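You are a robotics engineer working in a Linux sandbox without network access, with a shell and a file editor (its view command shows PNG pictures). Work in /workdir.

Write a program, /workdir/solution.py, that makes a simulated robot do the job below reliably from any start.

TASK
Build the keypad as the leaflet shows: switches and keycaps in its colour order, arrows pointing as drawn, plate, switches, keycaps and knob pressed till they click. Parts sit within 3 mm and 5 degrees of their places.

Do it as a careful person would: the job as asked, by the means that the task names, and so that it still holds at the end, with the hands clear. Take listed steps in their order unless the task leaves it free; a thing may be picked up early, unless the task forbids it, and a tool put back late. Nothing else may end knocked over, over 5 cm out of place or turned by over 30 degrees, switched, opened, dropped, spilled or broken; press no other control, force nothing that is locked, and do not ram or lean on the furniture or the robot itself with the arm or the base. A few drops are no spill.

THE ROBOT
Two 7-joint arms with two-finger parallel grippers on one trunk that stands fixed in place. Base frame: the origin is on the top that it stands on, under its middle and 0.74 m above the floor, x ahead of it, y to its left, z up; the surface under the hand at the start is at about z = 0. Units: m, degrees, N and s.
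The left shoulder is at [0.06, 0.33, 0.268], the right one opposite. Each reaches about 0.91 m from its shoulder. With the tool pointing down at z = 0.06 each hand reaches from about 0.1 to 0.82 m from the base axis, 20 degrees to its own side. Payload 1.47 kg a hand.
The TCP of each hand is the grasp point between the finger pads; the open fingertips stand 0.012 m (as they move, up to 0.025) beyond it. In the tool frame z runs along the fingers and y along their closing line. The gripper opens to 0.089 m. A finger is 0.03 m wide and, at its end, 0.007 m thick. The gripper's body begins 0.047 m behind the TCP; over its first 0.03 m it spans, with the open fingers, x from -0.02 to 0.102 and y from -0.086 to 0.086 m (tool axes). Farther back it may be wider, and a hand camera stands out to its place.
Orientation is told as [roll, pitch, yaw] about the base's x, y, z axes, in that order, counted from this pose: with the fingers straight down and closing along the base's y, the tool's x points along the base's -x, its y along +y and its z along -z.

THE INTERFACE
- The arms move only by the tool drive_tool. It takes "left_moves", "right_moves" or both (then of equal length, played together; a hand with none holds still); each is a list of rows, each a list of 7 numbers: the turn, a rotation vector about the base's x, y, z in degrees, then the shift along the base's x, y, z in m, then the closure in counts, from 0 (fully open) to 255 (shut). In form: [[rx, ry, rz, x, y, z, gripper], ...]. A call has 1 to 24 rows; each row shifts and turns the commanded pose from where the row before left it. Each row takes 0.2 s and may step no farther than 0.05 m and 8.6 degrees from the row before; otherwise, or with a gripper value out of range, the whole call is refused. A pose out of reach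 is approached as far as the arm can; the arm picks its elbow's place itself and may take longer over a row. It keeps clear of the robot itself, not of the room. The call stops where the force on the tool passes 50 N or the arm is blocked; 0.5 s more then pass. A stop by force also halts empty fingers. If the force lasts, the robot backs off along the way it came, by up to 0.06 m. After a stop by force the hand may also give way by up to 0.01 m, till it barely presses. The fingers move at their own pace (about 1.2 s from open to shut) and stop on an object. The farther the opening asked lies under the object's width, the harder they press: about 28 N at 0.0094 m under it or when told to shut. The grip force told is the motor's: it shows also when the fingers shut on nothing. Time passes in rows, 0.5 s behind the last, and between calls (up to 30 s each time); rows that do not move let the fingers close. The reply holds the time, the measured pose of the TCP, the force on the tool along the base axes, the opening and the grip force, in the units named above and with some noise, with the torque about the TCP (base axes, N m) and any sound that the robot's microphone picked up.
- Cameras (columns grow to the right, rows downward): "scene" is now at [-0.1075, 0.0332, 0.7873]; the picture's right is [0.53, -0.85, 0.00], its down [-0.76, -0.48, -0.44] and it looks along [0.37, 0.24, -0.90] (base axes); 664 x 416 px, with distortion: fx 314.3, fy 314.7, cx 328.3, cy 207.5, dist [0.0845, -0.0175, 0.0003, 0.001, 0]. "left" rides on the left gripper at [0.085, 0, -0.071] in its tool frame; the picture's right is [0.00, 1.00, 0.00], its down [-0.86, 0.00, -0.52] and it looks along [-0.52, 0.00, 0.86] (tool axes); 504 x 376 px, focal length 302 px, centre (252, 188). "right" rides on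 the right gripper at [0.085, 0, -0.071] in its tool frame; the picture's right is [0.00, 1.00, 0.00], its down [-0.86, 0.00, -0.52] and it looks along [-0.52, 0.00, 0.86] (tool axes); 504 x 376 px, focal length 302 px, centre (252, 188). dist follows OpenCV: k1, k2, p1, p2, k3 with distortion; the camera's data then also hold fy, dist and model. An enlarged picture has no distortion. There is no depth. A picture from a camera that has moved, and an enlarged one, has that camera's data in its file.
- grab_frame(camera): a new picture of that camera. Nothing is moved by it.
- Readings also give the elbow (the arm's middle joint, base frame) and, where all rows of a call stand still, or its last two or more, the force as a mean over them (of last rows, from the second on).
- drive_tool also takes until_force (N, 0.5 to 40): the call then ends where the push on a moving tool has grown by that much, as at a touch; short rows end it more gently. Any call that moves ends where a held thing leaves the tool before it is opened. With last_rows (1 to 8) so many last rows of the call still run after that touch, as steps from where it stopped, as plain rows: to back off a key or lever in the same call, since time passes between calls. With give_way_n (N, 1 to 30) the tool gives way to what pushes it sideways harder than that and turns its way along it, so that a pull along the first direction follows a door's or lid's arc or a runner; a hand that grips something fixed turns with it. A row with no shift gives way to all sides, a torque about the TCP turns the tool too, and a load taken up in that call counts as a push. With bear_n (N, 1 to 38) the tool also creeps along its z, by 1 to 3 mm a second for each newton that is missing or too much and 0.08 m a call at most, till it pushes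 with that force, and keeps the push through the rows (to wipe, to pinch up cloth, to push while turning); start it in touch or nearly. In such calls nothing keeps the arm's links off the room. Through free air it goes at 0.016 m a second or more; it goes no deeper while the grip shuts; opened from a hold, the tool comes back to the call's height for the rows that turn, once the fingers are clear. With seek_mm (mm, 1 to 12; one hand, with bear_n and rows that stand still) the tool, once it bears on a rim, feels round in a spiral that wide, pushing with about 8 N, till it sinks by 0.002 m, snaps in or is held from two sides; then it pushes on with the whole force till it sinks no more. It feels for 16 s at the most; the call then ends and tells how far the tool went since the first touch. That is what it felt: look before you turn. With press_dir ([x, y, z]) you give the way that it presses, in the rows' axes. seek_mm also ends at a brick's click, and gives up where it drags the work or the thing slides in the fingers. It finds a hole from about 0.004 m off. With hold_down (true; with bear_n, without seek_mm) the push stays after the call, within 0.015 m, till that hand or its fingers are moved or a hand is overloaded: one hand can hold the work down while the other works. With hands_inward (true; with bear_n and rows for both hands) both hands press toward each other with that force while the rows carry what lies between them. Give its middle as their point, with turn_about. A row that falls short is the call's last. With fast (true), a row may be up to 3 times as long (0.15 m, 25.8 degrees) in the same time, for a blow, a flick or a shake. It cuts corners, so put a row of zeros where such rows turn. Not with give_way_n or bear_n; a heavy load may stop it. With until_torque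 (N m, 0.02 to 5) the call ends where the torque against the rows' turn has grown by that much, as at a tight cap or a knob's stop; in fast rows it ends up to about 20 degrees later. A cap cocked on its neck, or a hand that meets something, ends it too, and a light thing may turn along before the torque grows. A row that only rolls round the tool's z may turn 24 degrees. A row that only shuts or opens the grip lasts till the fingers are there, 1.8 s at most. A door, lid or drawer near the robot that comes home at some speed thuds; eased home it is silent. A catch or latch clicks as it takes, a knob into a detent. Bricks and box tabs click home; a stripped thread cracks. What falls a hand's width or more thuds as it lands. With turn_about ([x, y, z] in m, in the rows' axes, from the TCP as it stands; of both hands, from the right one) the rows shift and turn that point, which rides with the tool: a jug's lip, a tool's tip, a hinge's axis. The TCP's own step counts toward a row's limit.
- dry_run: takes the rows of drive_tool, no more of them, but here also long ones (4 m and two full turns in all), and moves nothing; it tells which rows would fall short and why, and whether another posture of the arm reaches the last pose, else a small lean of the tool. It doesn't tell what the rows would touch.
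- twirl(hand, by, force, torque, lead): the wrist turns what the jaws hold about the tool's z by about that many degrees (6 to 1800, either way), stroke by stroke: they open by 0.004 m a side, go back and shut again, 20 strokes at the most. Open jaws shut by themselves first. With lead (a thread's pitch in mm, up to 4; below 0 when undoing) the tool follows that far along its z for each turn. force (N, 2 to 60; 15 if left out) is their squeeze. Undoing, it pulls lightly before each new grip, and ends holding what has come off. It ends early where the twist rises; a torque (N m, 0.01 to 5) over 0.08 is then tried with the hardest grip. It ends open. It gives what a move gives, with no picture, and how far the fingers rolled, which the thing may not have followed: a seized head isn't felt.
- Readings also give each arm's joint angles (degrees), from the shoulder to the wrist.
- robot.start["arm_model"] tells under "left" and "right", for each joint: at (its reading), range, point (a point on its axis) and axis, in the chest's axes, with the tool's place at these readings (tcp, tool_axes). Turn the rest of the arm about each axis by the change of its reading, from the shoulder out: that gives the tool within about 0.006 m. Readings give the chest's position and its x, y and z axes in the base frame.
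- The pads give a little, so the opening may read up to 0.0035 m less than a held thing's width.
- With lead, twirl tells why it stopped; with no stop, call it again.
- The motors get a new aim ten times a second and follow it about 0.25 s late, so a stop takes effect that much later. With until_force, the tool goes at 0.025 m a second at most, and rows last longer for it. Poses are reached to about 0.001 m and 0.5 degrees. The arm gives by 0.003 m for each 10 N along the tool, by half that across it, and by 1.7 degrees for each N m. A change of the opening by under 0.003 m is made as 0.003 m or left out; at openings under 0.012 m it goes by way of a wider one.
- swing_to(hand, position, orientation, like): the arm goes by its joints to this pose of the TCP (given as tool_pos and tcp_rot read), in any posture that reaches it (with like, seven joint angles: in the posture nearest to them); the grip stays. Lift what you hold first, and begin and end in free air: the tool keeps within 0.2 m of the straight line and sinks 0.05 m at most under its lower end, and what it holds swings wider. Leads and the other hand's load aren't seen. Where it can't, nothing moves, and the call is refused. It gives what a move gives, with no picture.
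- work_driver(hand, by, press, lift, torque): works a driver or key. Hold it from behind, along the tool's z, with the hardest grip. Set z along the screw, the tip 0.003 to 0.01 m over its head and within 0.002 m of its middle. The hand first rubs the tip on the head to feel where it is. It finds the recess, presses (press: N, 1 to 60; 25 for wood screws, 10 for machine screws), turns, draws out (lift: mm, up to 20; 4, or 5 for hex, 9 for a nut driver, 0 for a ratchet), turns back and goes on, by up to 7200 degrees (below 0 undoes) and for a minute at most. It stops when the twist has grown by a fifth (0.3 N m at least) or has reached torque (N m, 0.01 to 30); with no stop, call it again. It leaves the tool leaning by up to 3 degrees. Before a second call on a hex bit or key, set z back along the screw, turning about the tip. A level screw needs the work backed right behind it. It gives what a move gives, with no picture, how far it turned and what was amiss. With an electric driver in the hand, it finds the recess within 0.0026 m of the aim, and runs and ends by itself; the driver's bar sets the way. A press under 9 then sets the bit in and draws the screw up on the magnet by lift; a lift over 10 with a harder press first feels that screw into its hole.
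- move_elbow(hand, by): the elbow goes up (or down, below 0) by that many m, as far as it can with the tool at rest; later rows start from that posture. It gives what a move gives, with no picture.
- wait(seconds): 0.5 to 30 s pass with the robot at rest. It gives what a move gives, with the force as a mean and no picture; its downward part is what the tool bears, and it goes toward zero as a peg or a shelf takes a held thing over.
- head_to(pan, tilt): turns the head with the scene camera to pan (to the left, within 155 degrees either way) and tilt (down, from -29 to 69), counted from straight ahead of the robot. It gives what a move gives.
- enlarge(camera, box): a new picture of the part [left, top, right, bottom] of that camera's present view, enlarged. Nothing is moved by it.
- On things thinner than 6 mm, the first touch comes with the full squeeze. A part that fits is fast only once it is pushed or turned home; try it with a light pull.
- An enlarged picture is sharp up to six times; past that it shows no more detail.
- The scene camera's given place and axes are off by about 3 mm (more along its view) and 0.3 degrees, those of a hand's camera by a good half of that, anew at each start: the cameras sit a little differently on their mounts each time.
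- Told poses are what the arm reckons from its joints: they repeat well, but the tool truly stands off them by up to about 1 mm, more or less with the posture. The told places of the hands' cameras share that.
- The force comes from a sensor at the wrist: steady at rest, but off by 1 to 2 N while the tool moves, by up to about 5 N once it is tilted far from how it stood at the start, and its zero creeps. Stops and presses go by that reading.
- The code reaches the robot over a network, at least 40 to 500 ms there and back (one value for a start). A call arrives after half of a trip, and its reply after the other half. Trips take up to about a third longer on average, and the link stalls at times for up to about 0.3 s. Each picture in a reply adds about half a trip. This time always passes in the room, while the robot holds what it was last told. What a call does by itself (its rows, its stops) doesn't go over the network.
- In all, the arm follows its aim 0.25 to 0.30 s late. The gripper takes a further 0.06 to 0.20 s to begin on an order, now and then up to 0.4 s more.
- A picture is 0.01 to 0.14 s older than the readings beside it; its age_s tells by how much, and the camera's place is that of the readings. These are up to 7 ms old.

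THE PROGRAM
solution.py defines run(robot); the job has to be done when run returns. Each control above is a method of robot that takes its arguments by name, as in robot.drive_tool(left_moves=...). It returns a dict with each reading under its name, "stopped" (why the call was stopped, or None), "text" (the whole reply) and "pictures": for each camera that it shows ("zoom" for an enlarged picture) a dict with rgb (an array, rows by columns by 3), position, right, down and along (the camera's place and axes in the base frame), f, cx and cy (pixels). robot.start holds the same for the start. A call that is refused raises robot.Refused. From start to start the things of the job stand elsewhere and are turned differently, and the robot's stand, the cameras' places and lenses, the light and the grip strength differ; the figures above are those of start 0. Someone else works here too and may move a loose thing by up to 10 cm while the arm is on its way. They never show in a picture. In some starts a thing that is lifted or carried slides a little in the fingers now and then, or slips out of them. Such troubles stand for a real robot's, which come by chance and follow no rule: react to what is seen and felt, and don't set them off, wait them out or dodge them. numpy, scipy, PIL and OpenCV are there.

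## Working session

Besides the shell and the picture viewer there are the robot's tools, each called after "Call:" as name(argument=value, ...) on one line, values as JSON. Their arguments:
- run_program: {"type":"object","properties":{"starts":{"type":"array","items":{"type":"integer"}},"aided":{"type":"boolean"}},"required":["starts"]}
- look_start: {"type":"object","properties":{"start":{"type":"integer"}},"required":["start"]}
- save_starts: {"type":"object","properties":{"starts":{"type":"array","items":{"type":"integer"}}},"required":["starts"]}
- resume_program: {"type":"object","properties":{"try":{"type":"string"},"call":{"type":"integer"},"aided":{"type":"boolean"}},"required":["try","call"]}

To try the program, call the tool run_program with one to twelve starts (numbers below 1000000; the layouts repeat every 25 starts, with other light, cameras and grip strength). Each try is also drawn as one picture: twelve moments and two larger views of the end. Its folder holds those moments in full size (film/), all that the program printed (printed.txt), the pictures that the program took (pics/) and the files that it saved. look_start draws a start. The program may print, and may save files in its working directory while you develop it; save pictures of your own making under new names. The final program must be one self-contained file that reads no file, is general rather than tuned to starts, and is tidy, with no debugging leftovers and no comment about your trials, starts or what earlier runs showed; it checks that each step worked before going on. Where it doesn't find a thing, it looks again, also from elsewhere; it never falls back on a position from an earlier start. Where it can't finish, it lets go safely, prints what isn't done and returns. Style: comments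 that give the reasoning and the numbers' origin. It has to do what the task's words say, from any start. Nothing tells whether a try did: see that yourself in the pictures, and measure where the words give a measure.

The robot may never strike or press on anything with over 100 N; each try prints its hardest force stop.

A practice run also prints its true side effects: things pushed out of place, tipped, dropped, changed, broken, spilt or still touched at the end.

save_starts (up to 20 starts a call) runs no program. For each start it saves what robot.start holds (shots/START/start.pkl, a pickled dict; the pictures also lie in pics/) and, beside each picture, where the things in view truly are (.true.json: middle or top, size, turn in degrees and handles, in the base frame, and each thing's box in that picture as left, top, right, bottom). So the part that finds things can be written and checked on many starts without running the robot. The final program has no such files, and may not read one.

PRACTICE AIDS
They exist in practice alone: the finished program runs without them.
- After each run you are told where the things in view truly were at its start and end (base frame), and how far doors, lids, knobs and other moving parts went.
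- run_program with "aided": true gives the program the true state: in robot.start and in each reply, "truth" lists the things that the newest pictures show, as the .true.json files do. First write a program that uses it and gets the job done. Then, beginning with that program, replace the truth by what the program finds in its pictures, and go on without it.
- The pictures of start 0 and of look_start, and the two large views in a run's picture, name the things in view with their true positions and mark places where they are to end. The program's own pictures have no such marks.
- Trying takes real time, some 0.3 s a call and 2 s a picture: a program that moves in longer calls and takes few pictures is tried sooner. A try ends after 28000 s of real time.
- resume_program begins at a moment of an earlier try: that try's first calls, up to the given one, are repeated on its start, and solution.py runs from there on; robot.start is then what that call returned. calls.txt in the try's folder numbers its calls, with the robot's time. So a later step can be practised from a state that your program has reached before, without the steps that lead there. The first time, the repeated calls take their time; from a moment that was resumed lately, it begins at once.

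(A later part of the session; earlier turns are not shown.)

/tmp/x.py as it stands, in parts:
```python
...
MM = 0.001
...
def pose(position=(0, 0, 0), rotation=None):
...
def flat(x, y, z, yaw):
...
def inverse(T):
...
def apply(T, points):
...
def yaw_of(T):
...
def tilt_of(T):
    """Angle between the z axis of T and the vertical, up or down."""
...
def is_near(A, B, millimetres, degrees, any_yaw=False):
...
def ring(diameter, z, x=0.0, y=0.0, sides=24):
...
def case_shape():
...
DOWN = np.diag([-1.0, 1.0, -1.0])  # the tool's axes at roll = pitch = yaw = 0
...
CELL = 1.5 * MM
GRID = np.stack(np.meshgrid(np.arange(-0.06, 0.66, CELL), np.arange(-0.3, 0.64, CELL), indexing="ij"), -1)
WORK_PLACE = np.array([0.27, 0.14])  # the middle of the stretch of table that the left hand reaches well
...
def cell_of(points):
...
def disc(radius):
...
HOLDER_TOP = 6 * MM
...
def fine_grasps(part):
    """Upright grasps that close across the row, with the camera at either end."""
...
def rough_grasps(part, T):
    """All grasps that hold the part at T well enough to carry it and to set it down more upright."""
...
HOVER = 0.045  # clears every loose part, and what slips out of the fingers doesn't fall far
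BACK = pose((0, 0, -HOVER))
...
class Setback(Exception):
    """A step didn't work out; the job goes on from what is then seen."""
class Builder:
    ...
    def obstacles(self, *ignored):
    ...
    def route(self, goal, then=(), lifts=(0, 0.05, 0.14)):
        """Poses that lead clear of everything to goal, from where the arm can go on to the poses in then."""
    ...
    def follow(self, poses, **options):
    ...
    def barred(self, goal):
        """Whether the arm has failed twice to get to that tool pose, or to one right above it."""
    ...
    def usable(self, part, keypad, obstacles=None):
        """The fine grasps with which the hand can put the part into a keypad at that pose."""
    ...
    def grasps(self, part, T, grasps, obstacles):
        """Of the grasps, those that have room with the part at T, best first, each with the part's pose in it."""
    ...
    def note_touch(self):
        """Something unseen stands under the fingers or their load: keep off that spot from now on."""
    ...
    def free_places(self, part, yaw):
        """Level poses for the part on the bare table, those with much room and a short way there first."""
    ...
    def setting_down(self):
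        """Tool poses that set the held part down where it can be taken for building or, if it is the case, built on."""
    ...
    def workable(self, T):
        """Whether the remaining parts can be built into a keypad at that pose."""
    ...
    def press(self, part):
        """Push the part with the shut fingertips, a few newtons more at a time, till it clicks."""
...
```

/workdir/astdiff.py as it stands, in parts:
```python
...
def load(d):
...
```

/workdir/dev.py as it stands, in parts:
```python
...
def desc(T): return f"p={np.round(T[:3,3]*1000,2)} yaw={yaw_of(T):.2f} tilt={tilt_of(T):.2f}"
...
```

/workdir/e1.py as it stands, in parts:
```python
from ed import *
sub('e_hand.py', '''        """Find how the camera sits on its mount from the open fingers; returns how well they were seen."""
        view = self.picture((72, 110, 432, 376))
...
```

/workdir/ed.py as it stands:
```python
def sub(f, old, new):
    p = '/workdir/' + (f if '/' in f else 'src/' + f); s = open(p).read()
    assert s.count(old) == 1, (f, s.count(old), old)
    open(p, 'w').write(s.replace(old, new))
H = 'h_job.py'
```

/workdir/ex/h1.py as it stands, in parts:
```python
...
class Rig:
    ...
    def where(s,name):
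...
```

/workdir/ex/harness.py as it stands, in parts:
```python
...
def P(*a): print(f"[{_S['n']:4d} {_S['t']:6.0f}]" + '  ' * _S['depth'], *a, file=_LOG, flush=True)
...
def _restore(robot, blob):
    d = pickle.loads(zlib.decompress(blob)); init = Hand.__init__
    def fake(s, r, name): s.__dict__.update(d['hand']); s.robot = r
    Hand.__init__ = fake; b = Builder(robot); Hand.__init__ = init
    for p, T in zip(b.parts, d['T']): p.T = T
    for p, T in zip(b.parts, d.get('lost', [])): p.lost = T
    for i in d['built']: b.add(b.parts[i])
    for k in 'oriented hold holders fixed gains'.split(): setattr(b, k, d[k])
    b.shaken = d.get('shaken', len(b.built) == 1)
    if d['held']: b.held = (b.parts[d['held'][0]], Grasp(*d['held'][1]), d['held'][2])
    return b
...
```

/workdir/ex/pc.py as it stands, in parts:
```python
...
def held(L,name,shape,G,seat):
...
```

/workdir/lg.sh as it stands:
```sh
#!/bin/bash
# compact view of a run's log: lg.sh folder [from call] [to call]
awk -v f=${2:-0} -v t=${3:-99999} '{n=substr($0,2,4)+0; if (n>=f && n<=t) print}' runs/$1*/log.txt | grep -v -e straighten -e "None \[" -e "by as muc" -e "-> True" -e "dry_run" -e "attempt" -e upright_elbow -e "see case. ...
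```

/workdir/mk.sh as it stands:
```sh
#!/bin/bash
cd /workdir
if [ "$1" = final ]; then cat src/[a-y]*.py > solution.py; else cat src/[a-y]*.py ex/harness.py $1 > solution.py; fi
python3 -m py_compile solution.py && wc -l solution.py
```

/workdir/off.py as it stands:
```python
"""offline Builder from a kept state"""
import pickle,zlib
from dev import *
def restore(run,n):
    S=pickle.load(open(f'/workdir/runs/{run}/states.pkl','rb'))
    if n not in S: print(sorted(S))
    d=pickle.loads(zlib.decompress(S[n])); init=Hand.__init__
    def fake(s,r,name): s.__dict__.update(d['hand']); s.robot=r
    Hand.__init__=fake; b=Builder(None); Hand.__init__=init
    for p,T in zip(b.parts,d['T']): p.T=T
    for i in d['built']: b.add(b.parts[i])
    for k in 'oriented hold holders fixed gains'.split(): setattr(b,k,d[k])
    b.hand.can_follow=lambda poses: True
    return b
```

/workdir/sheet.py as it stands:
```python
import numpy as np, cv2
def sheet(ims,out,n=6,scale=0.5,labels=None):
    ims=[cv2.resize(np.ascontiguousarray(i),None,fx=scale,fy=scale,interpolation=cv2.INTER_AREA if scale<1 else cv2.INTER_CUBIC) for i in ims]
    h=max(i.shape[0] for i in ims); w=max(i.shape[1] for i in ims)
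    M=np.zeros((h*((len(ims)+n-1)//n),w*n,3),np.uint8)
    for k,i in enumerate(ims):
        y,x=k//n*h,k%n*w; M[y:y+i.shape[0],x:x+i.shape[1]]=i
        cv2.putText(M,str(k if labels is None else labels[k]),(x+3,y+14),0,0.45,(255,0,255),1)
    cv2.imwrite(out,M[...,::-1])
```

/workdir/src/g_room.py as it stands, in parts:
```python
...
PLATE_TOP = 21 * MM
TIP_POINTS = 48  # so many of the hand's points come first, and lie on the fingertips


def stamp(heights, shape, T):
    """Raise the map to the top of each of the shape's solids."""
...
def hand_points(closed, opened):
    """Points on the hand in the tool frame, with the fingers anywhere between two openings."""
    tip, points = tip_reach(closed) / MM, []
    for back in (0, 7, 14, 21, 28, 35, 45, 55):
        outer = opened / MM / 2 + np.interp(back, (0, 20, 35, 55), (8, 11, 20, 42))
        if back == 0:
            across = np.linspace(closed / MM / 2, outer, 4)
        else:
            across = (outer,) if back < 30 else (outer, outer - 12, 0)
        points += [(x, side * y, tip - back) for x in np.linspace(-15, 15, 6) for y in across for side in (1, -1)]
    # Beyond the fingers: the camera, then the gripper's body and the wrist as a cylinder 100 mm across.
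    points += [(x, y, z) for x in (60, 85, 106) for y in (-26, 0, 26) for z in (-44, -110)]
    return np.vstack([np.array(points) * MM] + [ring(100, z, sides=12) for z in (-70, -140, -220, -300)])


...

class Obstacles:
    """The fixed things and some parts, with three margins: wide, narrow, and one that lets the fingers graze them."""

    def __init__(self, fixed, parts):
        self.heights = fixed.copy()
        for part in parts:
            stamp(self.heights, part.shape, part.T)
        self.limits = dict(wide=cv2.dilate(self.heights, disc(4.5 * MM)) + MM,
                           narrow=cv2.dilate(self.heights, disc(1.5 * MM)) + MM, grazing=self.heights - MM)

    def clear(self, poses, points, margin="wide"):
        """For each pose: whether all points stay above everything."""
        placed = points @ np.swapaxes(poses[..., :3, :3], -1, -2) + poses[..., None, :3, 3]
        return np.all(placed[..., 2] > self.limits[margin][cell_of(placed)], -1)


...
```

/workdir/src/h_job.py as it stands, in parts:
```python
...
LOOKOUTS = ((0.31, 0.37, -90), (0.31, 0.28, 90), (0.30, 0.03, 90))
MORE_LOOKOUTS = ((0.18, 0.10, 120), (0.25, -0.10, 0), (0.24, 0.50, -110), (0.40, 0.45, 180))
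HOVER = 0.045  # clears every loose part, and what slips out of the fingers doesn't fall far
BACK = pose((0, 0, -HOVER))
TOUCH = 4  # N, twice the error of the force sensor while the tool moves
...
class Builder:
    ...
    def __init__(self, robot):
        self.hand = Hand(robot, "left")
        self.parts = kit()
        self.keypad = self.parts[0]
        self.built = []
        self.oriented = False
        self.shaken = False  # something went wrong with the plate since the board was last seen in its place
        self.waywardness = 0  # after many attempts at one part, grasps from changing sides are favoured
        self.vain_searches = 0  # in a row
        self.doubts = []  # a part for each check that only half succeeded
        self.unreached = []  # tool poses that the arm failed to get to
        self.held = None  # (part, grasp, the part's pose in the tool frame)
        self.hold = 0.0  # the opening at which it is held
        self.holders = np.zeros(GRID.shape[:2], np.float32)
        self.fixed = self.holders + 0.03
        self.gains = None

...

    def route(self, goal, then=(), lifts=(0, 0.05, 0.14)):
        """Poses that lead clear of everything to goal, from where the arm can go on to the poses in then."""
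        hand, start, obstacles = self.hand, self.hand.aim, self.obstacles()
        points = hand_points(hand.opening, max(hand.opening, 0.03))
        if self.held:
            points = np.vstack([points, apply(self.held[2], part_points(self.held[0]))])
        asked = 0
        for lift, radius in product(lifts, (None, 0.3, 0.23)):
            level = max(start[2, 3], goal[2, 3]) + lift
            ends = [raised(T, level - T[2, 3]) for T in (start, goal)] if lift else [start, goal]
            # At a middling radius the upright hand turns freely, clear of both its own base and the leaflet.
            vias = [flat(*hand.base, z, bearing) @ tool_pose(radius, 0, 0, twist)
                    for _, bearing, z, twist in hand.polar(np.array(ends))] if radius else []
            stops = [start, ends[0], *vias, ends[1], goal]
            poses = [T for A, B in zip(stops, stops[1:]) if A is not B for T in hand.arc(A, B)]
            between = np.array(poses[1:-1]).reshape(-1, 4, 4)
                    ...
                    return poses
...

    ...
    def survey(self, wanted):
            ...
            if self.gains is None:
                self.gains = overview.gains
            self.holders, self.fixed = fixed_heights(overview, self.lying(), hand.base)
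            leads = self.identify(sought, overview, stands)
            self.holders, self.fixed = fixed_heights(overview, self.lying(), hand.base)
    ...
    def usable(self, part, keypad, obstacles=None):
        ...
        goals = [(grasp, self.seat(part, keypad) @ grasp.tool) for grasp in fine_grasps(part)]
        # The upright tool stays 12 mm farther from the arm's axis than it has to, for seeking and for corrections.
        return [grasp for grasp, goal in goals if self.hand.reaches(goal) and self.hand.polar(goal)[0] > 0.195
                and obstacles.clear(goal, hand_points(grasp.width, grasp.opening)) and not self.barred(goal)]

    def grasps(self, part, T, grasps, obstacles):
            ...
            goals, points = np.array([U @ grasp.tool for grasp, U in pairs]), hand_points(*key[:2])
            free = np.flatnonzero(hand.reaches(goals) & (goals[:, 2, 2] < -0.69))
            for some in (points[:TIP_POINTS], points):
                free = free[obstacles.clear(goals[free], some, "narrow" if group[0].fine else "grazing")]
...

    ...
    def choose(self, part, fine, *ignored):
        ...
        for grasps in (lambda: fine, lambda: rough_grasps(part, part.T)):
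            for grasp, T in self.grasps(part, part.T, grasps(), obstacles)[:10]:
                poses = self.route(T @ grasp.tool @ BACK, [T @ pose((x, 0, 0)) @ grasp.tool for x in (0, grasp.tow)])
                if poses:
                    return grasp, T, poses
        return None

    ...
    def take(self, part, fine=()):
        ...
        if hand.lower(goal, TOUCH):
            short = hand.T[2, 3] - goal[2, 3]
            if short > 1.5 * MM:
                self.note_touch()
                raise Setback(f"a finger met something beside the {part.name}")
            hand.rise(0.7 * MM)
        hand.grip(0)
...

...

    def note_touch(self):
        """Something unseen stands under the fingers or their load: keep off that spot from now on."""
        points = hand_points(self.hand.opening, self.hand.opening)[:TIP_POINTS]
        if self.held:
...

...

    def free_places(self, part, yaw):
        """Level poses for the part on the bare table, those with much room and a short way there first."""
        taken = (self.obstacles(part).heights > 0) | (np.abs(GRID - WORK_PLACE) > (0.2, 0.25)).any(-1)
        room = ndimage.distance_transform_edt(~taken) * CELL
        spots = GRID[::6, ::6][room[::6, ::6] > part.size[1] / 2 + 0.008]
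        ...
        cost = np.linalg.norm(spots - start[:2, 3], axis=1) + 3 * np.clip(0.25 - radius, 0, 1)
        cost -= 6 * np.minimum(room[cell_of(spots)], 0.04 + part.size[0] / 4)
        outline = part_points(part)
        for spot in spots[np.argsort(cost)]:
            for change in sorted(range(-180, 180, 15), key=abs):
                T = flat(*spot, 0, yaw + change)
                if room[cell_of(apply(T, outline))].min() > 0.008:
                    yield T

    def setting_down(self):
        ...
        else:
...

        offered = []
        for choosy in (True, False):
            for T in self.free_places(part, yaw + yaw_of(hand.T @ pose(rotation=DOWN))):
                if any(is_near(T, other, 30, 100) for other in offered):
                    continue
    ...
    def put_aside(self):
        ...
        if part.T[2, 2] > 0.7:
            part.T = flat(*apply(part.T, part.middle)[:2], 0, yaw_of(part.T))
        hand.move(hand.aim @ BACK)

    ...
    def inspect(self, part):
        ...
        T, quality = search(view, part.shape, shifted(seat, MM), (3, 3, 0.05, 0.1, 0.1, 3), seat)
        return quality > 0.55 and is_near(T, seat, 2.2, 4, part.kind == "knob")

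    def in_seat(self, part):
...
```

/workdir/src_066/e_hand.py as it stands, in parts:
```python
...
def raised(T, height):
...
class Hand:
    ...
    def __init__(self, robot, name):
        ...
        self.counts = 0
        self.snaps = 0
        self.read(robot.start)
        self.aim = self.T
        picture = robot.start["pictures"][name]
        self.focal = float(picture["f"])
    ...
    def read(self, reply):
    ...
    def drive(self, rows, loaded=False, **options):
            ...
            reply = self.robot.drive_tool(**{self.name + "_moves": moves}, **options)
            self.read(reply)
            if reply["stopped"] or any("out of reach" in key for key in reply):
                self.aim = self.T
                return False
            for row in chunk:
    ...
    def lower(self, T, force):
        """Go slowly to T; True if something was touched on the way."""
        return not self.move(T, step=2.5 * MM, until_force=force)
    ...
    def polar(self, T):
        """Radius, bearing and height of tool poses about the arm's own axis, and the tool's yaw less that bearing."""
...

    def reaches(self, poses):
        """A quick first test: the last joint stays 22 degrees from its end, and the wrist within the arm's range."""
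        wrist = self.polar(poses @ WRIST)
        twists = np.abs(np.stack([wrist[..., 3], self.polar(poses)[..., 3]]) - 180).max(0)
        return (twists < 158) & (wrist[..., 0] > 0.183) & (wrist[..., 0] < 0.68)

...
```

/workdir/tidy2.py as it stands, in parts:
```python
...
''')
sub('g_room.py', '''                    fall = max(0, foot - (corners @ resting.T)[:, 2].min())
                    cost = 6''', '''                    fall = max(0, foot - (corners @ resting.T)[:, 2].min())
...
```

```bash
cd /workdir && cp -r src src_068 && python3 - <<'E'
from ed import *
# A: a stop by force is told apart from an arm that stays short
sub('e_hand.py', """        self.snaps = 0
        self.read(robot.start)
""", """        self.snaps = 0
        self.stopped = False  # the last move ended at a touch or a blockage, rather than at a limit of the arm
        self.read(robot.start)
""")
sub('e_hand.py', """            self.read(reply)
            if reply["stopped"] or any("out of reach" in key for key in reply):
""", """            self.read(reply)
            self.stopped = bool(reply["stopped"])
            if self.stopped or any("out of reach" in key for key in reply):
""")
sub('e_hand.py', '''"""Go slowly to T; True if something was touched on the way."""''',
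    '''"""Go slowly to T; True if something was touched on the way, or the arm stayed short."""''')
sub(H, """            short = hand.T[2, 3] - goal[2, 3]
            if short > 1.5 * MM:
                self.note_touch()
                raise Setback(f"a finger met something beside the {part.name}")
""", """            if hand.T[2, 3] > goal[2, 3] + 1.5 * MM:
                self.note_stop(goal)
                raise Setback(f"the fingers don't get down to the {part.name}")
""")
sub(H, '''    def note_touch(self):
        """Something unseen stands under the fingers or their load: keep off that spot from now on."""
        points''', '''    def note_stop(self, goal):
        """The hand has stayed above goal. If it touched something that wasn't seen, keep off that spot from now on."""
        if not self.hand.stopped:
            return self.unreached.append(goal)
        points''')
sub(H, """            self.note_touch()
            self.follow([hover])
""", """            self.note_stop(raised(hover, -HOVER))
            self.follow([hover])
""")
sub(H, """            free = np.flatnonzero(hand.reaches(goals) & (goals[:, 2, 2] < -0.69))
""", """            free = np.flatnonzero(hand.reaches(goals) & (goals[:, 2, 2] < -0.69))
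""")
sub(H, """            for grasp, T in self.grasps(part, part.T, grasps(), obstacles)[:10]:
                poses = self.route(T @ grasp.tool @ BACK, [T @ pose((x, 0, 0)) @ grasp.tool for x in (0, grasp.tow)])
                if poses:
""", """            for grasp, T in self.grasps(part, part.T, grasps(), obstacles)[:10]:
                stroke = [T @ pose((x, 0, 0)) @ grasp.tool for x in (0, grasp.tow)]
                poses = not self.barred(stroke[0]) and self.route(stroke[0] @ BACK, stroke)
                if poses:
""")
# D: seats stay out of the range where the elbow is folded to its end
sub(H, """        # The upright tool stays 12 mm farther from the arm's axis than it has to, for seeking and for corrections.
        return [grasp for grasp, goal in goals if self.hand.reaches(goal) and self.hand.polar(goal)[0] > 0.195
""", """        # Nearer than 0.205 m to its axis, the arm's elbow is folded to its end and it can neither seek nor press.
        return [grasp for grasp, goal in goals if self.hand.reaches(goal) and self.hand.polar(goal)[0] > 0.205
""")
# B: more table to set things down on
sub(H, """        taken = (self.obstacles(part).heights > 0) | (np.abs(GRID - WORK_PLACE) > (0.2, 0.25)).any(-1)
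        room""", """        taken = (self.obstacles(part).heights > 0) | ((GRID < IN_SIGHT[0]) | (GRID > IN_SIGHT[1])).any(-1)
        taken |= np.linalg.norm(GRID - self.hand.base, axis=-1) < 0.18  # too near for the upright hand
        room""")
sub(H, """        cost -= 6 * np.minimum(room[cell_of(spots)], 0.04 + part.size[0] / 4)
""", """        cost -= 6 * np.minimum(room[cell_of(spots)], 0.04 + part.size[0] / 4)
        cost += 0.3 * (spots[:, 1] > 0.39)  # farther left, the table is seen from one lookout only
""")
sub(H, """MORE_LOOKOUTS = ((0.18, 0.10, 120), (0.25, -0.10, 0), (0.24, 0.50, -110), (0.40, 0.45, 180))
""", """MORE_LOOKOUTS = ((0.18, 0.10, 120), (0.25, -0.10, 0), (0.24, 0.50, -110), (0.40, 0.45, 180))
IN_SIGHT = ((0.07, -0.11), (0.47, 0.54))  # corners of the part of the table that is well seen from the first three
""")
# C: the wrist's real bulk
sub('g_room.py', """    # Beyond the fingers: the camera, then the gripper's body and the wrist as a cylinder 100 mm across.
    points += [(x, y, z) for x in (60, 85, 106) for y in (-26, 0, 26) for z in (-44, -110)]
    return np.vstack([np.array(points) * MM] + [ring(100, z, sides=12) for z in (-70, -140, -220, -300)])
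""", """    # Beyond the fingers: the camera, the gripper's body, and the wrist, whose sixth joint stands 76 mm off the
    # tool's axis on whichever side the arm chooses.
    points += [(x, y, z) for x in (60, 85, 106) for y in (-26, 0, 26) for z in (-44, -110)]
    rings = [ring(width, z, sides=16) for width, z in ((100, -70), (100, -140), (160, -175), (240, -220), (240, -290))]
    return np.vstack([np.array(points) * MM, *rings])
""")
# E: a part that has clicked needs less proof from the picture
sub(H, """        return quality > 0.55 and is_near(T, seat, 2.2, 4, part.kind == "knob")
""", """        # In flat light a part shows little more than its outline. That is enough for one that has clicked.
        clicked = part in self.built and part.kind != "board"
        return quality > (0.45 if clicked else 0.55) and is_near(T, seat, 2.2, 4, part.kind == "knob")
""")
E
awk 'length>120 {print FILENAME": "FNR}' src/*.py; python3 - <<'E'
import json,pickle,glob
import numpy as np
s=pickle.load(open(sorted(glob.glob('/workdir/shots/*/start.pkl'))[0],'rb'))
m=s['arm_model']['left']
for k,v in m.items(): print(k, v)
E
```

```text
at [-39.89, -27.23, 8.33, 134.33, 3.98, 72.69, 146.31]
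range [[-175.0, 175.0], [-116.0, 118.0], [-175.0, 175.0], [-3.0, 181.0], [-175.0, 175.0], [-95.0, 178.0], [-175.0, 175.0]]
point [[0.06, 0.33, 0.0], [0.06, 0.33, 0.0], [-0.0429, 0.244, 0.2606], [-0.0025, 0.2678, 0.2843], [0.2918, 0.4573, 0.2563], [0.2918, 0.4573, 0.2563], [0.355, 0.4994, 0.1593]]
axis [[0.0, 0.0, -1.0], [-0.6413, 0.7673, 0.0], [0.3511, 0.2934, -0.8892], [-0.5357, 0.8418, 0.0663], [-0.7947, -0.5291, 0.2975], [-0.5542, 0.8324, 0.0], [0.0, 0.0, 1.0]]
slides [False, False, False, False, False, False, False]
tcp [0.355, 0.4994, 0.0095]
tool_axes [[-1.0, 0.0006, 0.0], [0.0006, 1.0, 0.0], [0.0, 0.0, -1.0]]
```

```bash
cd /workdir && cp src_068/g_room.py src/g_room.py && python3 - <<'E'
from ed import *
import re
sub('g_room.py', """TIP_POINTS = 48  # so many of the hand's points come first, and lie on the fingertips
""", """TIP_POINTS = 48  # so many of the hand's points come first, and lie on the fingertips
# The sixth joint, 90 mm thick, stands 76 mm off the tool's axis on whichever side the arm chooses.
WRIST_POINTS = np.vstack([ring(160, -175), ring(240, -220), ring(240, -290)])
""")
sub('g_room.py', """class Obstacles:
""", '''def stay_above(heights, poses, points):
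    """For each pose: whether all points stay above the map."""
    placed = points @ np.swapaxes(poses[..., :3, :3], -1, -2) + poses[..., None, :3, 3]
    return np.all(placed[..., 2] > heights[cell_of(placed)], -1)


class Obstacles:
''')
sub('g_room.py', '''        """For each pose: whether all points stay above everything."""
        placed = points @ np.swapaxes(poses[..., :3, :3], -1, -2) + poses[..., None, :3, 3]
        return np.all(placed[..., 2] > self.limits[margin][cell_of(placed)], -1)
''', '''        return stay_above(self.limits[margin], poses, points)
''')
p='/workdir/src/h_job.py'; s=open(p).read()
n=len(re.findall(r'(self\.)?hand\.reaches\(',s)); s=re.sub(r'(self\.)?hand\.reaches\(','self.reaches(',s); print(n); open(p,'w').write(s)
sub(H, """        self.holders = np.zeros(GRID.shape[:2], np.float32)
""", """        self.holders, self.leaflets = np.zeros((2, *GRID.shape[:2]), np.float32)
""")
sub(H, """    def route(self, goal,""", '''    def reaches(self, poses):
        """A quick test of tool poses: they lie in the arm's range, and its wrist stays off the leaflets."""
        return self.hand.reaches(poses) & stay_above(self.leaflets, poses, WRIST_POINTS)

    def route(self, goal,''')
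sub(H, """                self.gains = overview.gains
""", """                self.gains = overview.gains
            self.leaflets = cv2.dilate(overview.leaflets, disc(0.01))
""")
sub('ex/harness.py', """    b.shaken = d.get(""", """    b.leaflets = cv2.dilate(np.where((GRID[..., 0] > 0.33) & (b.fixed > 0.031), b.fixed, 0).astype(np.float32), disc(0.01))
    b.shaken = d.get(""")
sub('./off.py', """    b.hand.can_follow""", """    b.leaflets = cv2.dilate(np.where((GRID[..., 0] > 0.33) & (b.fixed > 0.031), b.fixed, 0).astype(np.float32), disc(0.01))
    b.hand.can_follow""")
E
grep -n "reaches(" src/h_job.py | cut -c1-150; awk 'length>120 {print FILENAME": "FNR}' src/*.py
cat > t_wrist.py <<'E'
from dev import *
import off
b=off.restore('072_start130',474)
T=pose((0.4397,0.3511,0.078),Rotation.from_euler('xyz',(0.1,-22.5,-153.5),True).as_matrix()@DOWN)
print(b.reaches(T), b.hand.reaches(T))
for d in np.arange(0,0.12,0.005):
    if b.reaches(pose((-d,0,0))@T): print('clear after backing by',d); break
for d in np.arange(0,0.2,0.005):
    if b.reaches(pose((0,d,0))@T): print('clear after left by',d); break
E
python3 t_wrist.py
```

```text
7
51:    def reaches(self, poses):
53:        return self.hand.reaches(poses) & stay_above(self.leaflets, poses, WRIST_POINTS)
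71:            if obstacles.clear(between, points).all() and self.reaches(between[1:]).all():
123:        return poses[self.reaches(poses) & self.obstacles().clear(poses, hand_points(0, FULL_OPENING))]
309:        return [grasp for grasp, goal in goals if self.reaches(goal) and self.hand.polar(goal)[0] > 0.205
320:            free = np.flatnonzero(self.reaches(goals) & (goals[:, 2, 2] < -0.69))
345:        return (obstacles.clear(stroke, ahead, "grazing") & self.reaches(stroke @ grasp.tool)
502:                if self.reaches(T @ tool) and obstacles.clear(raised(T @ tool, 5 * MM), points):
564:            if self.reaches(stroke).all() and obstacles.clear(stroke, points, "narrow").all():
False True
clear after backing by 0.04
clear after left by 0.04
```

```bash
cd /workdir && python3 - <<'E'
from ed import *
sub(H, "self.leaflets = cv2.dilate(overview.leaflets, disc(0.01))", "self.leaflets = overview.leaflets")
for f in ('ex/harness.py','./off.py'):
    sub(f, "cv2.dilate(np.where((GRID[..., 0] > 0.33) & (b.fixed > 0.031), b.fixed, 0).astype(np.float32), disc(0.01))", "np.where((GRID[..., 0] > 0.33) & (b.fixed > 0.031), b.fixed, 0)")
E
cat > t_all.py <<'E'
import time
from dev import *
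import off
L=pickle.load(open('layouts.pkl','rb')); P=pickle.load(open('layout_poses.pkl','rb'))
for k in sorted(L):
    _,path,n,_=L[k]; b=off.restore(path.split('/')[1],n)
    b.built=[]; b.keypad.shape=case_shape()
    for p,T in zip(b.parts,P[k]): p.T=T
    b.keypad.T=flat(*b.keypad.T[:2,3],0,yaw_of(b.keypad.T))
    new=b.reaches; out=[]
    res={}
    for tag,f in (('old',b.hand.reaches),('new',new)):
        b.reaches=f; r=[]
        for p in b.parts[1:]:
            if p.T is None: r.append(None); continue
            u=b.usable(p,b.keypad.T); g=b.grasps(p,p.T,u or fine_grasps(p),b.obstacles(p))
            r.append((len(u),len(g)))
        res[tag]=r
    s=f"{k:2d} workable {b.workable(b.keypad.T)} same {res['old']==res['new']}"
    for p,g in ((b.parts[0],None),(b.parts[2],None)):
        if p.T is None: continue
        gs=b.grasps(p,p.T,rough_grasps(p,p.T),b.obstacles(p))
        if not gs: s+=f' | {p.name}: no grasp'; continue
        g,U=gs[0]; b.hand.T=b.hand.aim=U@g.tool@BACK; b.hand.opening=g.width
        b.held=(p,g,inverse(g.tool)); t=time.process_time()
        goals=list(islice(b.setting_down(),12)); first=goals[0]@b.held[2] if goals else None
        s+=f" | {p.name} {len(goals)} "+(f"({first[0,3]/MM:.0f},{first[1,3]/MM:.0f} y{yaw_of(first):.0f}) r{np.linalg.norm(first[:2,3]-b.hand.base)/MM:.0f}" if goals else '')+f" {time.process_time()-t:.1f}s"
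        b.held=None
    print(s,flush=True)
E
time python3 t_all.py
```

```text
Traceback (most recent call last):
  File "/workdir/t_all.py", line 6, in <module>
    _,path,n,_=L[k]; b=off.restore(path.split('/')[1],n)
    ^^^^^^^^^^
ValueError: too many values to unpack (expected 4)

real	0m0.405s
user	0m0.487s
sys	0m0.106s
```

```bash
cd /workdir && sed -i 's/_,path,n,_=L\[k\]/path,n=L[k][1:3]/' t_all.py && time python3 t_all.py
```

```text
 0 workable True same True | case 12 (372,177 y0) r347 0.8s | plate 12 (309,249 y-17) r262 0.3s
 1 workable True same True | case 12 (273,159 y30) r273 0.8s | plate 8 (129,51 y-116) r287 0.6s
 2 workable False same True | case 8 (246,177 y20) r241 0.9s | plate 4 (390,474 y174) r360 0.5s
 3 workable True same True | case 12 (291,222 y103) r255 0.8s | plate 6 (354,231 y-75) r310 0.6s
 4 workable True same True | case 12 (309,213 y52) r275 0.8s | plate 2 (120,69 y-96) r268 0.4s
 5 workable True same True | case 12 (300,141 y1) r305 0.9s | plate 12 (300,429 y-38) r260 0.4s
 6 workable True same True | case 12 (309,141 y26) r313 0.8s | plate 0  0.4s
 7 workable True same True | case 12 (282,195 y-10) r260 0.9s | plate 4 (129,15 y-112) r322 0.5s
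 8 workable True same False | case 12 (354,177 y21) r331 0.8s | plate 12 (309,249 y-162) r262 0.4s
 9 workable False same True | case 12 (219,96 y88) r283 0.8s | plate 12 (291,51 y-52) r362 0.3s
10 workable False same True | case 12 (390,186 y-1) r360 0.8s | plate 12 (201,114 y-30) r258 0.3s
11 workable True same True | case 12 (318,150 y10) r315 0.8s | plate 12 (129,-30 y-89) r367 0.3s
12 workable True same True | case 12 (255,159 y12) r259 0.8s | plate 12 (354,123 y-169) r360 0.4s
13 workable True same True | case 12 (309,159 y26) r302 0.8s | plate 12 (156,105 y-174) r245 0.4s
14 workable True same True | case 12 (237,78 y81) r308 0.9s | plate 12 (399,-30 y-86) r494 0.4s
15 workable True same True | case 12 (273,114 y75) r303 0.8s | plate 12 (372,96 y-89) r390 0.4s
16 workable True same True | case 12 (273,159 y24) r273 0.8s | plate 12 (138,51 y-88) r290 0.4s
17 workable False same True | case 12 (390,159 y164) r372 0.8s | plate 12 (138,-12 y-105) r351 0.4s
18 workable True same True | case 12 (255,78 y87) r319 0.9s | plate 12 (363,33 y-33) r424 0.3s
19 workable True same True | case 12 (246,159 y18) r253 0.8s | plate 12 (138,-12 y-98) r351 0.3s
20 workable True same True | case 12 (228,141 y39) r253 0.8s | plate 10 (291,132 y-150) r304 0.8s
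21 workable True same True | case 12 (309,222 y91) r271 1.0s | plate: no grasp
22 workable True same True | case 12 (345,222 y138) r305 0.9s | plate 8 (138,-30 y-89) r368 0.5s
23 workable True same True | case 12 (327,240 y30) r282 0.8s | plate 12 (390,168 y-154) r368 0.3s
24 workable False same True | case 12 (246,159 y13) r253 0.8s | plate 12 (138,78 y-88) r264 0.2s
real	1m41.813s
user	1m41.316s
sys	0m0.668s
```

```bash
cd /workdir && cat > t_map.py <<'E'
import sys
from dev import *
import off
L=pickle.load(open('layouts.pkl','rb')); P=pickle.load(open('layout_poses.pkl','rb'))
ims=[]
for k in map(int,sys.argv[1:]):
    path,n=L[k][1:3]; b=off.restore(path.split('/')[1],n)
    b.built=[]; b.keypad.shape=case_shape()
    for p,T in zip(b.parts,P[k]): p.T=T
    h=b.obstacles().heights
    im=cv2.applyColorMap(np.uint8(np.clip(np.sqrt(h/0.1),0,1)*255),cv2.COLORMAP_JET)
    for r in (.18,): cv2.circle(im,tuple(int(v) for v in cell_of(b.hand.base)[::-1]),int(r/CELL),(255,255,255),1)
    cv2.rectangle(im,*[tuple(int(v) for v in cell_of(np.array(c))[::-1]) for c in IN_SIGHT],(255,255,255),1)
    im=np.ascontiguousarray(im[::-1,::-1]); cv2.putText(im,str(k),(5,25),0,.8,(255,255,255),2); ims.append(im)
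cv2.imwrite('v.png',np.vstack([np.hstack(ims[i:i+2]) for i in range(0,len(ims),2)]))
E
python3 t_map.py 6 4 7 21
```

```text
(no output)
```

View /workdir/v.png

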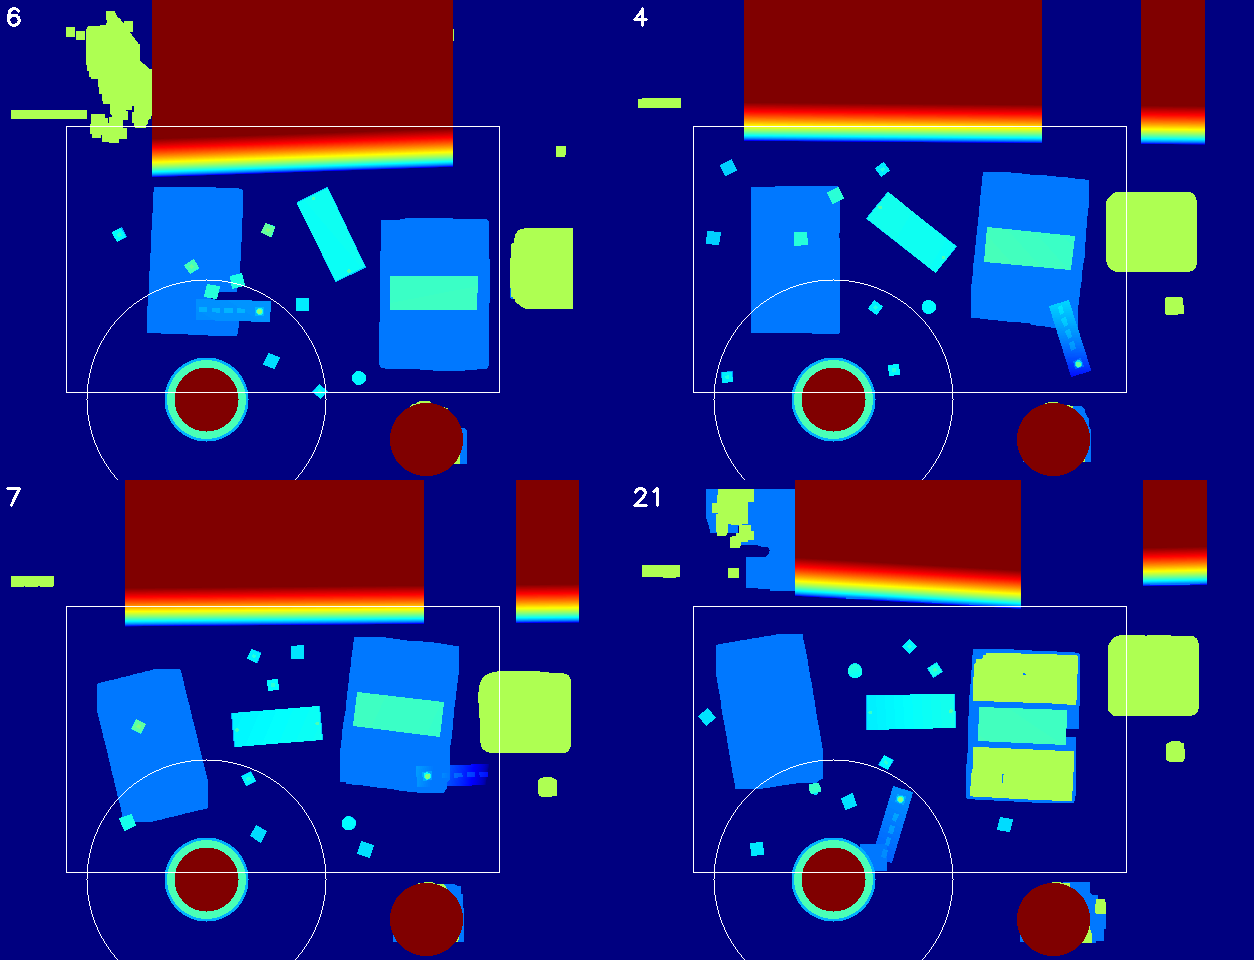

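```bash
cd /workdir && python3 - <<'E'
from ed import *
sub(H, '''    def free_places(self, part, yaw):
        """Level poses for the part on the bare table, those with much room and a short way there first."""
        taken = (self.obstacles(part).heights > 0) | ((GRID < IN_SIGHT[0]) | (GRID > IN_SIGHT[1])).any(-1)
''', '''    def free_places(self, part, yaw, ground):
        """Level poses for the part on nothing higher than ground, those with much room and a short way there first."""
        heights = self.obstacles(part).heights
        taken = (heights > ground + MM) | ((GRID < IN_SIGHT[0]) | (GRID > IN_SIGHT[1])).any(-1)
''')
sub(H, '''                T = flat(*spot, 0, yaw + change)
                if room[cell_of(apply(T, outline))].min() > 0.008:
                    yield T
''', '''                cells = cell_of(apply(flat(*spot, 0, yaw + change), outline))
                if room[cells].min() > 0.008:
                    yield flat(*spot, heights[cells].max(), yaw + change)
''')
sub(H, '''        offered = []
        for choosy in (True, False):
            for T in self.free_places(part, yaw + yaw_of(hand.T @ pose(rotation=DOWN))):
''', '''        # A crowded table may have room for a long part only on a holder. The case has to stand on the table itself.
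        offered, grounds = [], (0,) if part is self.keypad else (0, HOLDER_TOP)
        for choosy, ground in product((True, False), grounds):
            for T in self.free_places(part, yaw + yaw_of(hand.T @ pose(rotation=DOWN)), ground):
''')
sub(H, '''            part.T = flat(*apply(part.T, part.middle)[:2], 0, yaw_of(part.T))
''', '''            middle = apply(part.T, part.middle)
            part.T = flat(*middle[:2], self.holders[cell_of(middle)], yaw_of(part.T))
''')
E
awk 'length>120 {print FILENAME": "FNR}' src/*.py; sed -i 's/^    s=f"{k:2d} workable.*/&\n    if res["old"]!=res["new"]: print([(p.name,a,c) for p,a,c in zip(b.parts[1:],res["old"],res["new"]) if a!=c])/' t_all.py; sed -i 's/for k in sorted(L):/import sys\nfor k in map(int,sys.argv[1:]) if sys.argv[1:] else sorted(L):/' t_all.py; python3 t_all.py 1 2 3 4 6 7 8 20 22; ./mk.sh
```

```text
 1 workable True same True | case 12 (273,159 y30) r273 0.9s | plate 12 (129,51 y-116) r287 0.7s
 2 workable False same True | case 8 (246,177 y20) r241 1.0s | plate 12 (390,474 y174) r360 0.5s
 3 workable True same True | case 12 (291,222 y103) r255 0.8s | plate 12 (354,231 y-75) r310 0.7s
 4 workable True same True | case 12 (309,213 y52) r275 0.8s | plate 12 (120,69 y-96) r268 0.5s
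 6 workable True same True | case 12 (309,141 y26) r313 0.8s | plate 12 (219,-12 y-90) r377 0.5s
 7 workable True same True | case 12 (282,195 y-10) r260 1.0s | plate 12 (129,15 y-112) r322 0.6s
[('orange keycap', (4, 1), (4, 0))]
 8 workable True same False | case 12 (354,177 y21) r331 0.8s | plate 12 (309,249 y-162) r262 0.3s
20 workable True same True | case 12 (228,141 y39) r253 0.8s | plate 12 (291,132 y-150) r304 0.5s
22 workable True same True | case 12 (345,222 y138) r305 0.8s | plate 12 (138,-30 y-89) r368 0.7s
2161 solution.py
```

```bash
cd /workdir && cat > t8.py <<'E'
from dev import *
import off
L=pickle.load(open('layouts.pkl','rb')); P=pickle.load(open('layout_poses.pkl','rb'))
k=8; path,n=L[k][1:3]; b=off.restore(path.split('/')[1],n)
for p,T in zip(b.parts,P[k]): p.T=T
p=b.parts[8]; print(desc(p.T)); r,c=cell_of(p.T[:3,3]); print('foot', GRID[np.argmax(b.leaflets[:,c]>0),c])
g=b.grasps(p,p.T,rough_grasps(p,p.T),b.obstacles(p)); print(len(g), [(round(x.cost,1),round(tilt_of(U@x.tool))) for x,U in g[:6]])
b.reaches=b.hand.reaches
for x,U in b.grasps(p,p.T,fine_grasps(p),b.obstacles(p)): print(desc(U@x.tool))
E
python3 t8.py; python3 rs.py 072_start127 93 1
```

```text
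p=[409.27 303.78   5.98] yaw=109.17 tilt=22.68
foot [0.486  0.3045]
115 [(np.float64(8.1), 8), (np.float64(8.2), 13), (np.float64(9.4), 13), (np.float64(9.8), 8), (np.float64(9.9), 13), (np.float64(10.0), 21)]
p=[414.77 301.11  35.07] yaw=-24.51 tilt=22.68
2168 solution.py
072_start127 93
```

Call:
resume_program(try="072_start127", call=93)

```text
start 127: the program ran to its end; ended at 282 s after 98 calls; force stops 0; side effects: none; picture: runs/075_start127/film.png
truly, at the start (base frame, m): keypad case middle [0.203, 0.164, 0.01], turned 5.0 degrees; keypad board middle [0.112, -0.052, 0.017], turned -121.0 degrees; switch plate middle [0.217, 0.027, 0.017], turned -96.0 degrees; red key switch middle [0.372, 0.222, 0.008], turned 153.0 degrees; blue key switch middle [0.325, 0.253, 0.008], turned -65.0 degrees; brown key switch middle [0.345, 0.421, 0.014], turned 9.0 degrees; yellow key switch middle [0.259, 0.396, 0.014], turned -66.0 degrees; green keycap middle [0.332, 0.33, 0.012], turned 116.0 degrees; orange keycap middle [0.058, 0.13, 0.006], turned 57.0 degrees; purple keycap middle [0.306, 0.149, 0.006], turned 79.0 degrees; teal keycap middle [0.277, 0.472, 0.006], turned 95.0 degrees; volume knob middle [0.107, 0.203, 0.008], turned -78.0 degrees; switch holder middle [0.248, 0.359, 0.003], turned -88.0 degrees; leaflet middle [0.499, 0.188, 0.133], turned -90.0 degrees; phone case pack middle [0.698, -0.034, 0.248], turned -90.0 degrees; plate holder middle [0.217, 0.027, 0.007], turned -96.0 degrees
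truly, at the end (base frame, m): keypad case middle [0.255, 0.186, 0.01], turned 20.0 degrees; keypad board middle [0.255, 0.186, 0.022], turned 20.0 degrees; switch plate middle [0.255, 0.186, 0.019], turned 20.0 degrees; blue key switch middle [0.325, 0.253, 0.008], turned -65.0 degrees; brown key switch middle [0.345, 0.421, 0.014], turned 9.0 degrees; yellow key switch middle [0.259, 0.396, 0.014], turned -66.0 degrees; green keycap middle [0.332, 0.33, 0.012], turned 116.0 degrees; orange keycap middle [0.058, 0.13, 0.006], turned 57.0 degrees; purple keycap middle [0.306, 0.149, 0.006], turned 79.0 degrees; teal keycap middle [0.277, 0.472, 0.006], turned 95.0 degrees; volume knob middle [0.107, 0.203, 0.008], turned -78.0 degrees; plate holder middle [0.217, 0.027, 0.007], turned -96.0 degrees; switch holder middle [0.248, 0.359, 0.003], turned -88.0 degrees; leaflet middle [0.499, 0.188, 0.133], turned -90.0 degrees; clear dome middle [0.295, -0.503, 0.026], turned -90.0 degrees; leaflet middle [0.499, -0.4, 0.133], turned -90.0 degrees
None
```

```bash
cd /workdir && ./lg.sh 075_start127 | cut -c1-130 | grep -v "exam\|see case" | head -50; ./mk.sh ex/chaos.py
```

```text
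93 survey [1]
109 see plate (210.6,148.2,16.5 y-21.8 t0.8) q=0.92 OK
109 shift case
109 take case
114 see purple keycap (304.4,149.9,0.0 y79.2 t0.0) q=0.00 NO 
114 grasp None world
114 -> False 
115 take plate
119 see plate (212.4,147.3,16.2 y-21.5 t0.5) q=0.93 OK
120 see purple keycap (305.3,149.2,0.1 y-10.8 t0.4) q=0.91 OK
122 grasp G(fine=False askew=0 c=8.0 (-3.0,0.0,22.7 y0.0 t180.0)) world (209.6,148.4,38.9 y0.0 t180.0)
124 gripped 50.0
125 put_aside
126 in hand plate q=0.95 deg [-0.3 -0.2 -0. ] mm [ 0.5 -0.06 -0.94] freez=-0.53 op=50.0
131 -> False 
131 shift case
131 take case
136 see knob (104.4,203.7,-1.3 y170.7 t0.8) q=0.86 OK
137 see purple keycap (304.1,151.3,0.0 y-100.0 t1.1) q=0.57 NO 
139 grasp G(fine=False askew=0 c=9.3 (3.0,-0.0,30.7 y0.0 t180.0)) world (205.5,165.3,30.7 y0.0 t180.0)
141 gripped 50.0
142 put_aside
143 in hand case q=0.90 deg [-0.6 0.2 -0. ] mm [ 0.26 -0.14 -0.81] freez=-0.58 op=50.0
148 -> False 
148 check_board
153 seated True board (0.3,0.5,-0.0 y0.0 t0.1) q=0.87
153 take plate [12]
157 see plate (362.8,483.5,-0.0 y8.5 t0.4) q=0.94 OK
158 see teal keycap (277.2,472.7,0.2 y95.1 t0.5) q=0.91 OK
160 grasp G(fine=True askew=0 c=2.1 (0.0,0.0,23.9 y0.0 t180.0)) world (362.8,483.5,23.9 y0.0 t180.0)
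162 gripped 50.0
163 insert
167 in hand plate q=0.97 deg [-0.5 0.1 -0. ] mm [ 0.13 -0.05 -0.3 ] freez=-0.20 op=50.0
168 psf (-0.1,0.3,22.3 y-0.2 t0.1) [-0.3 -0.2 -0.6]
169 keypad moved [0. 0.14] -0.0
171 psf (0.5,-0.8,0.9 y-0.2 t0.2) [-0.2 -0.1 0.7]
171 psf (0.5,-0.8,0.9 y-0.2 t0.2) [-0.2 -0.1 0.7]
171 psf (0.0,-0.1,0.9 y-0.2 t0.2) [-0.2 -0.1 0.7]
172 press plate
184 HEARD snap [-5.6, 4.0, 29.6]
190 seated True plate (0.1,0.1,0.0 y-0.0 t0.1) q=0.90
191 END real 147 pics 22
2187 solution.py
```

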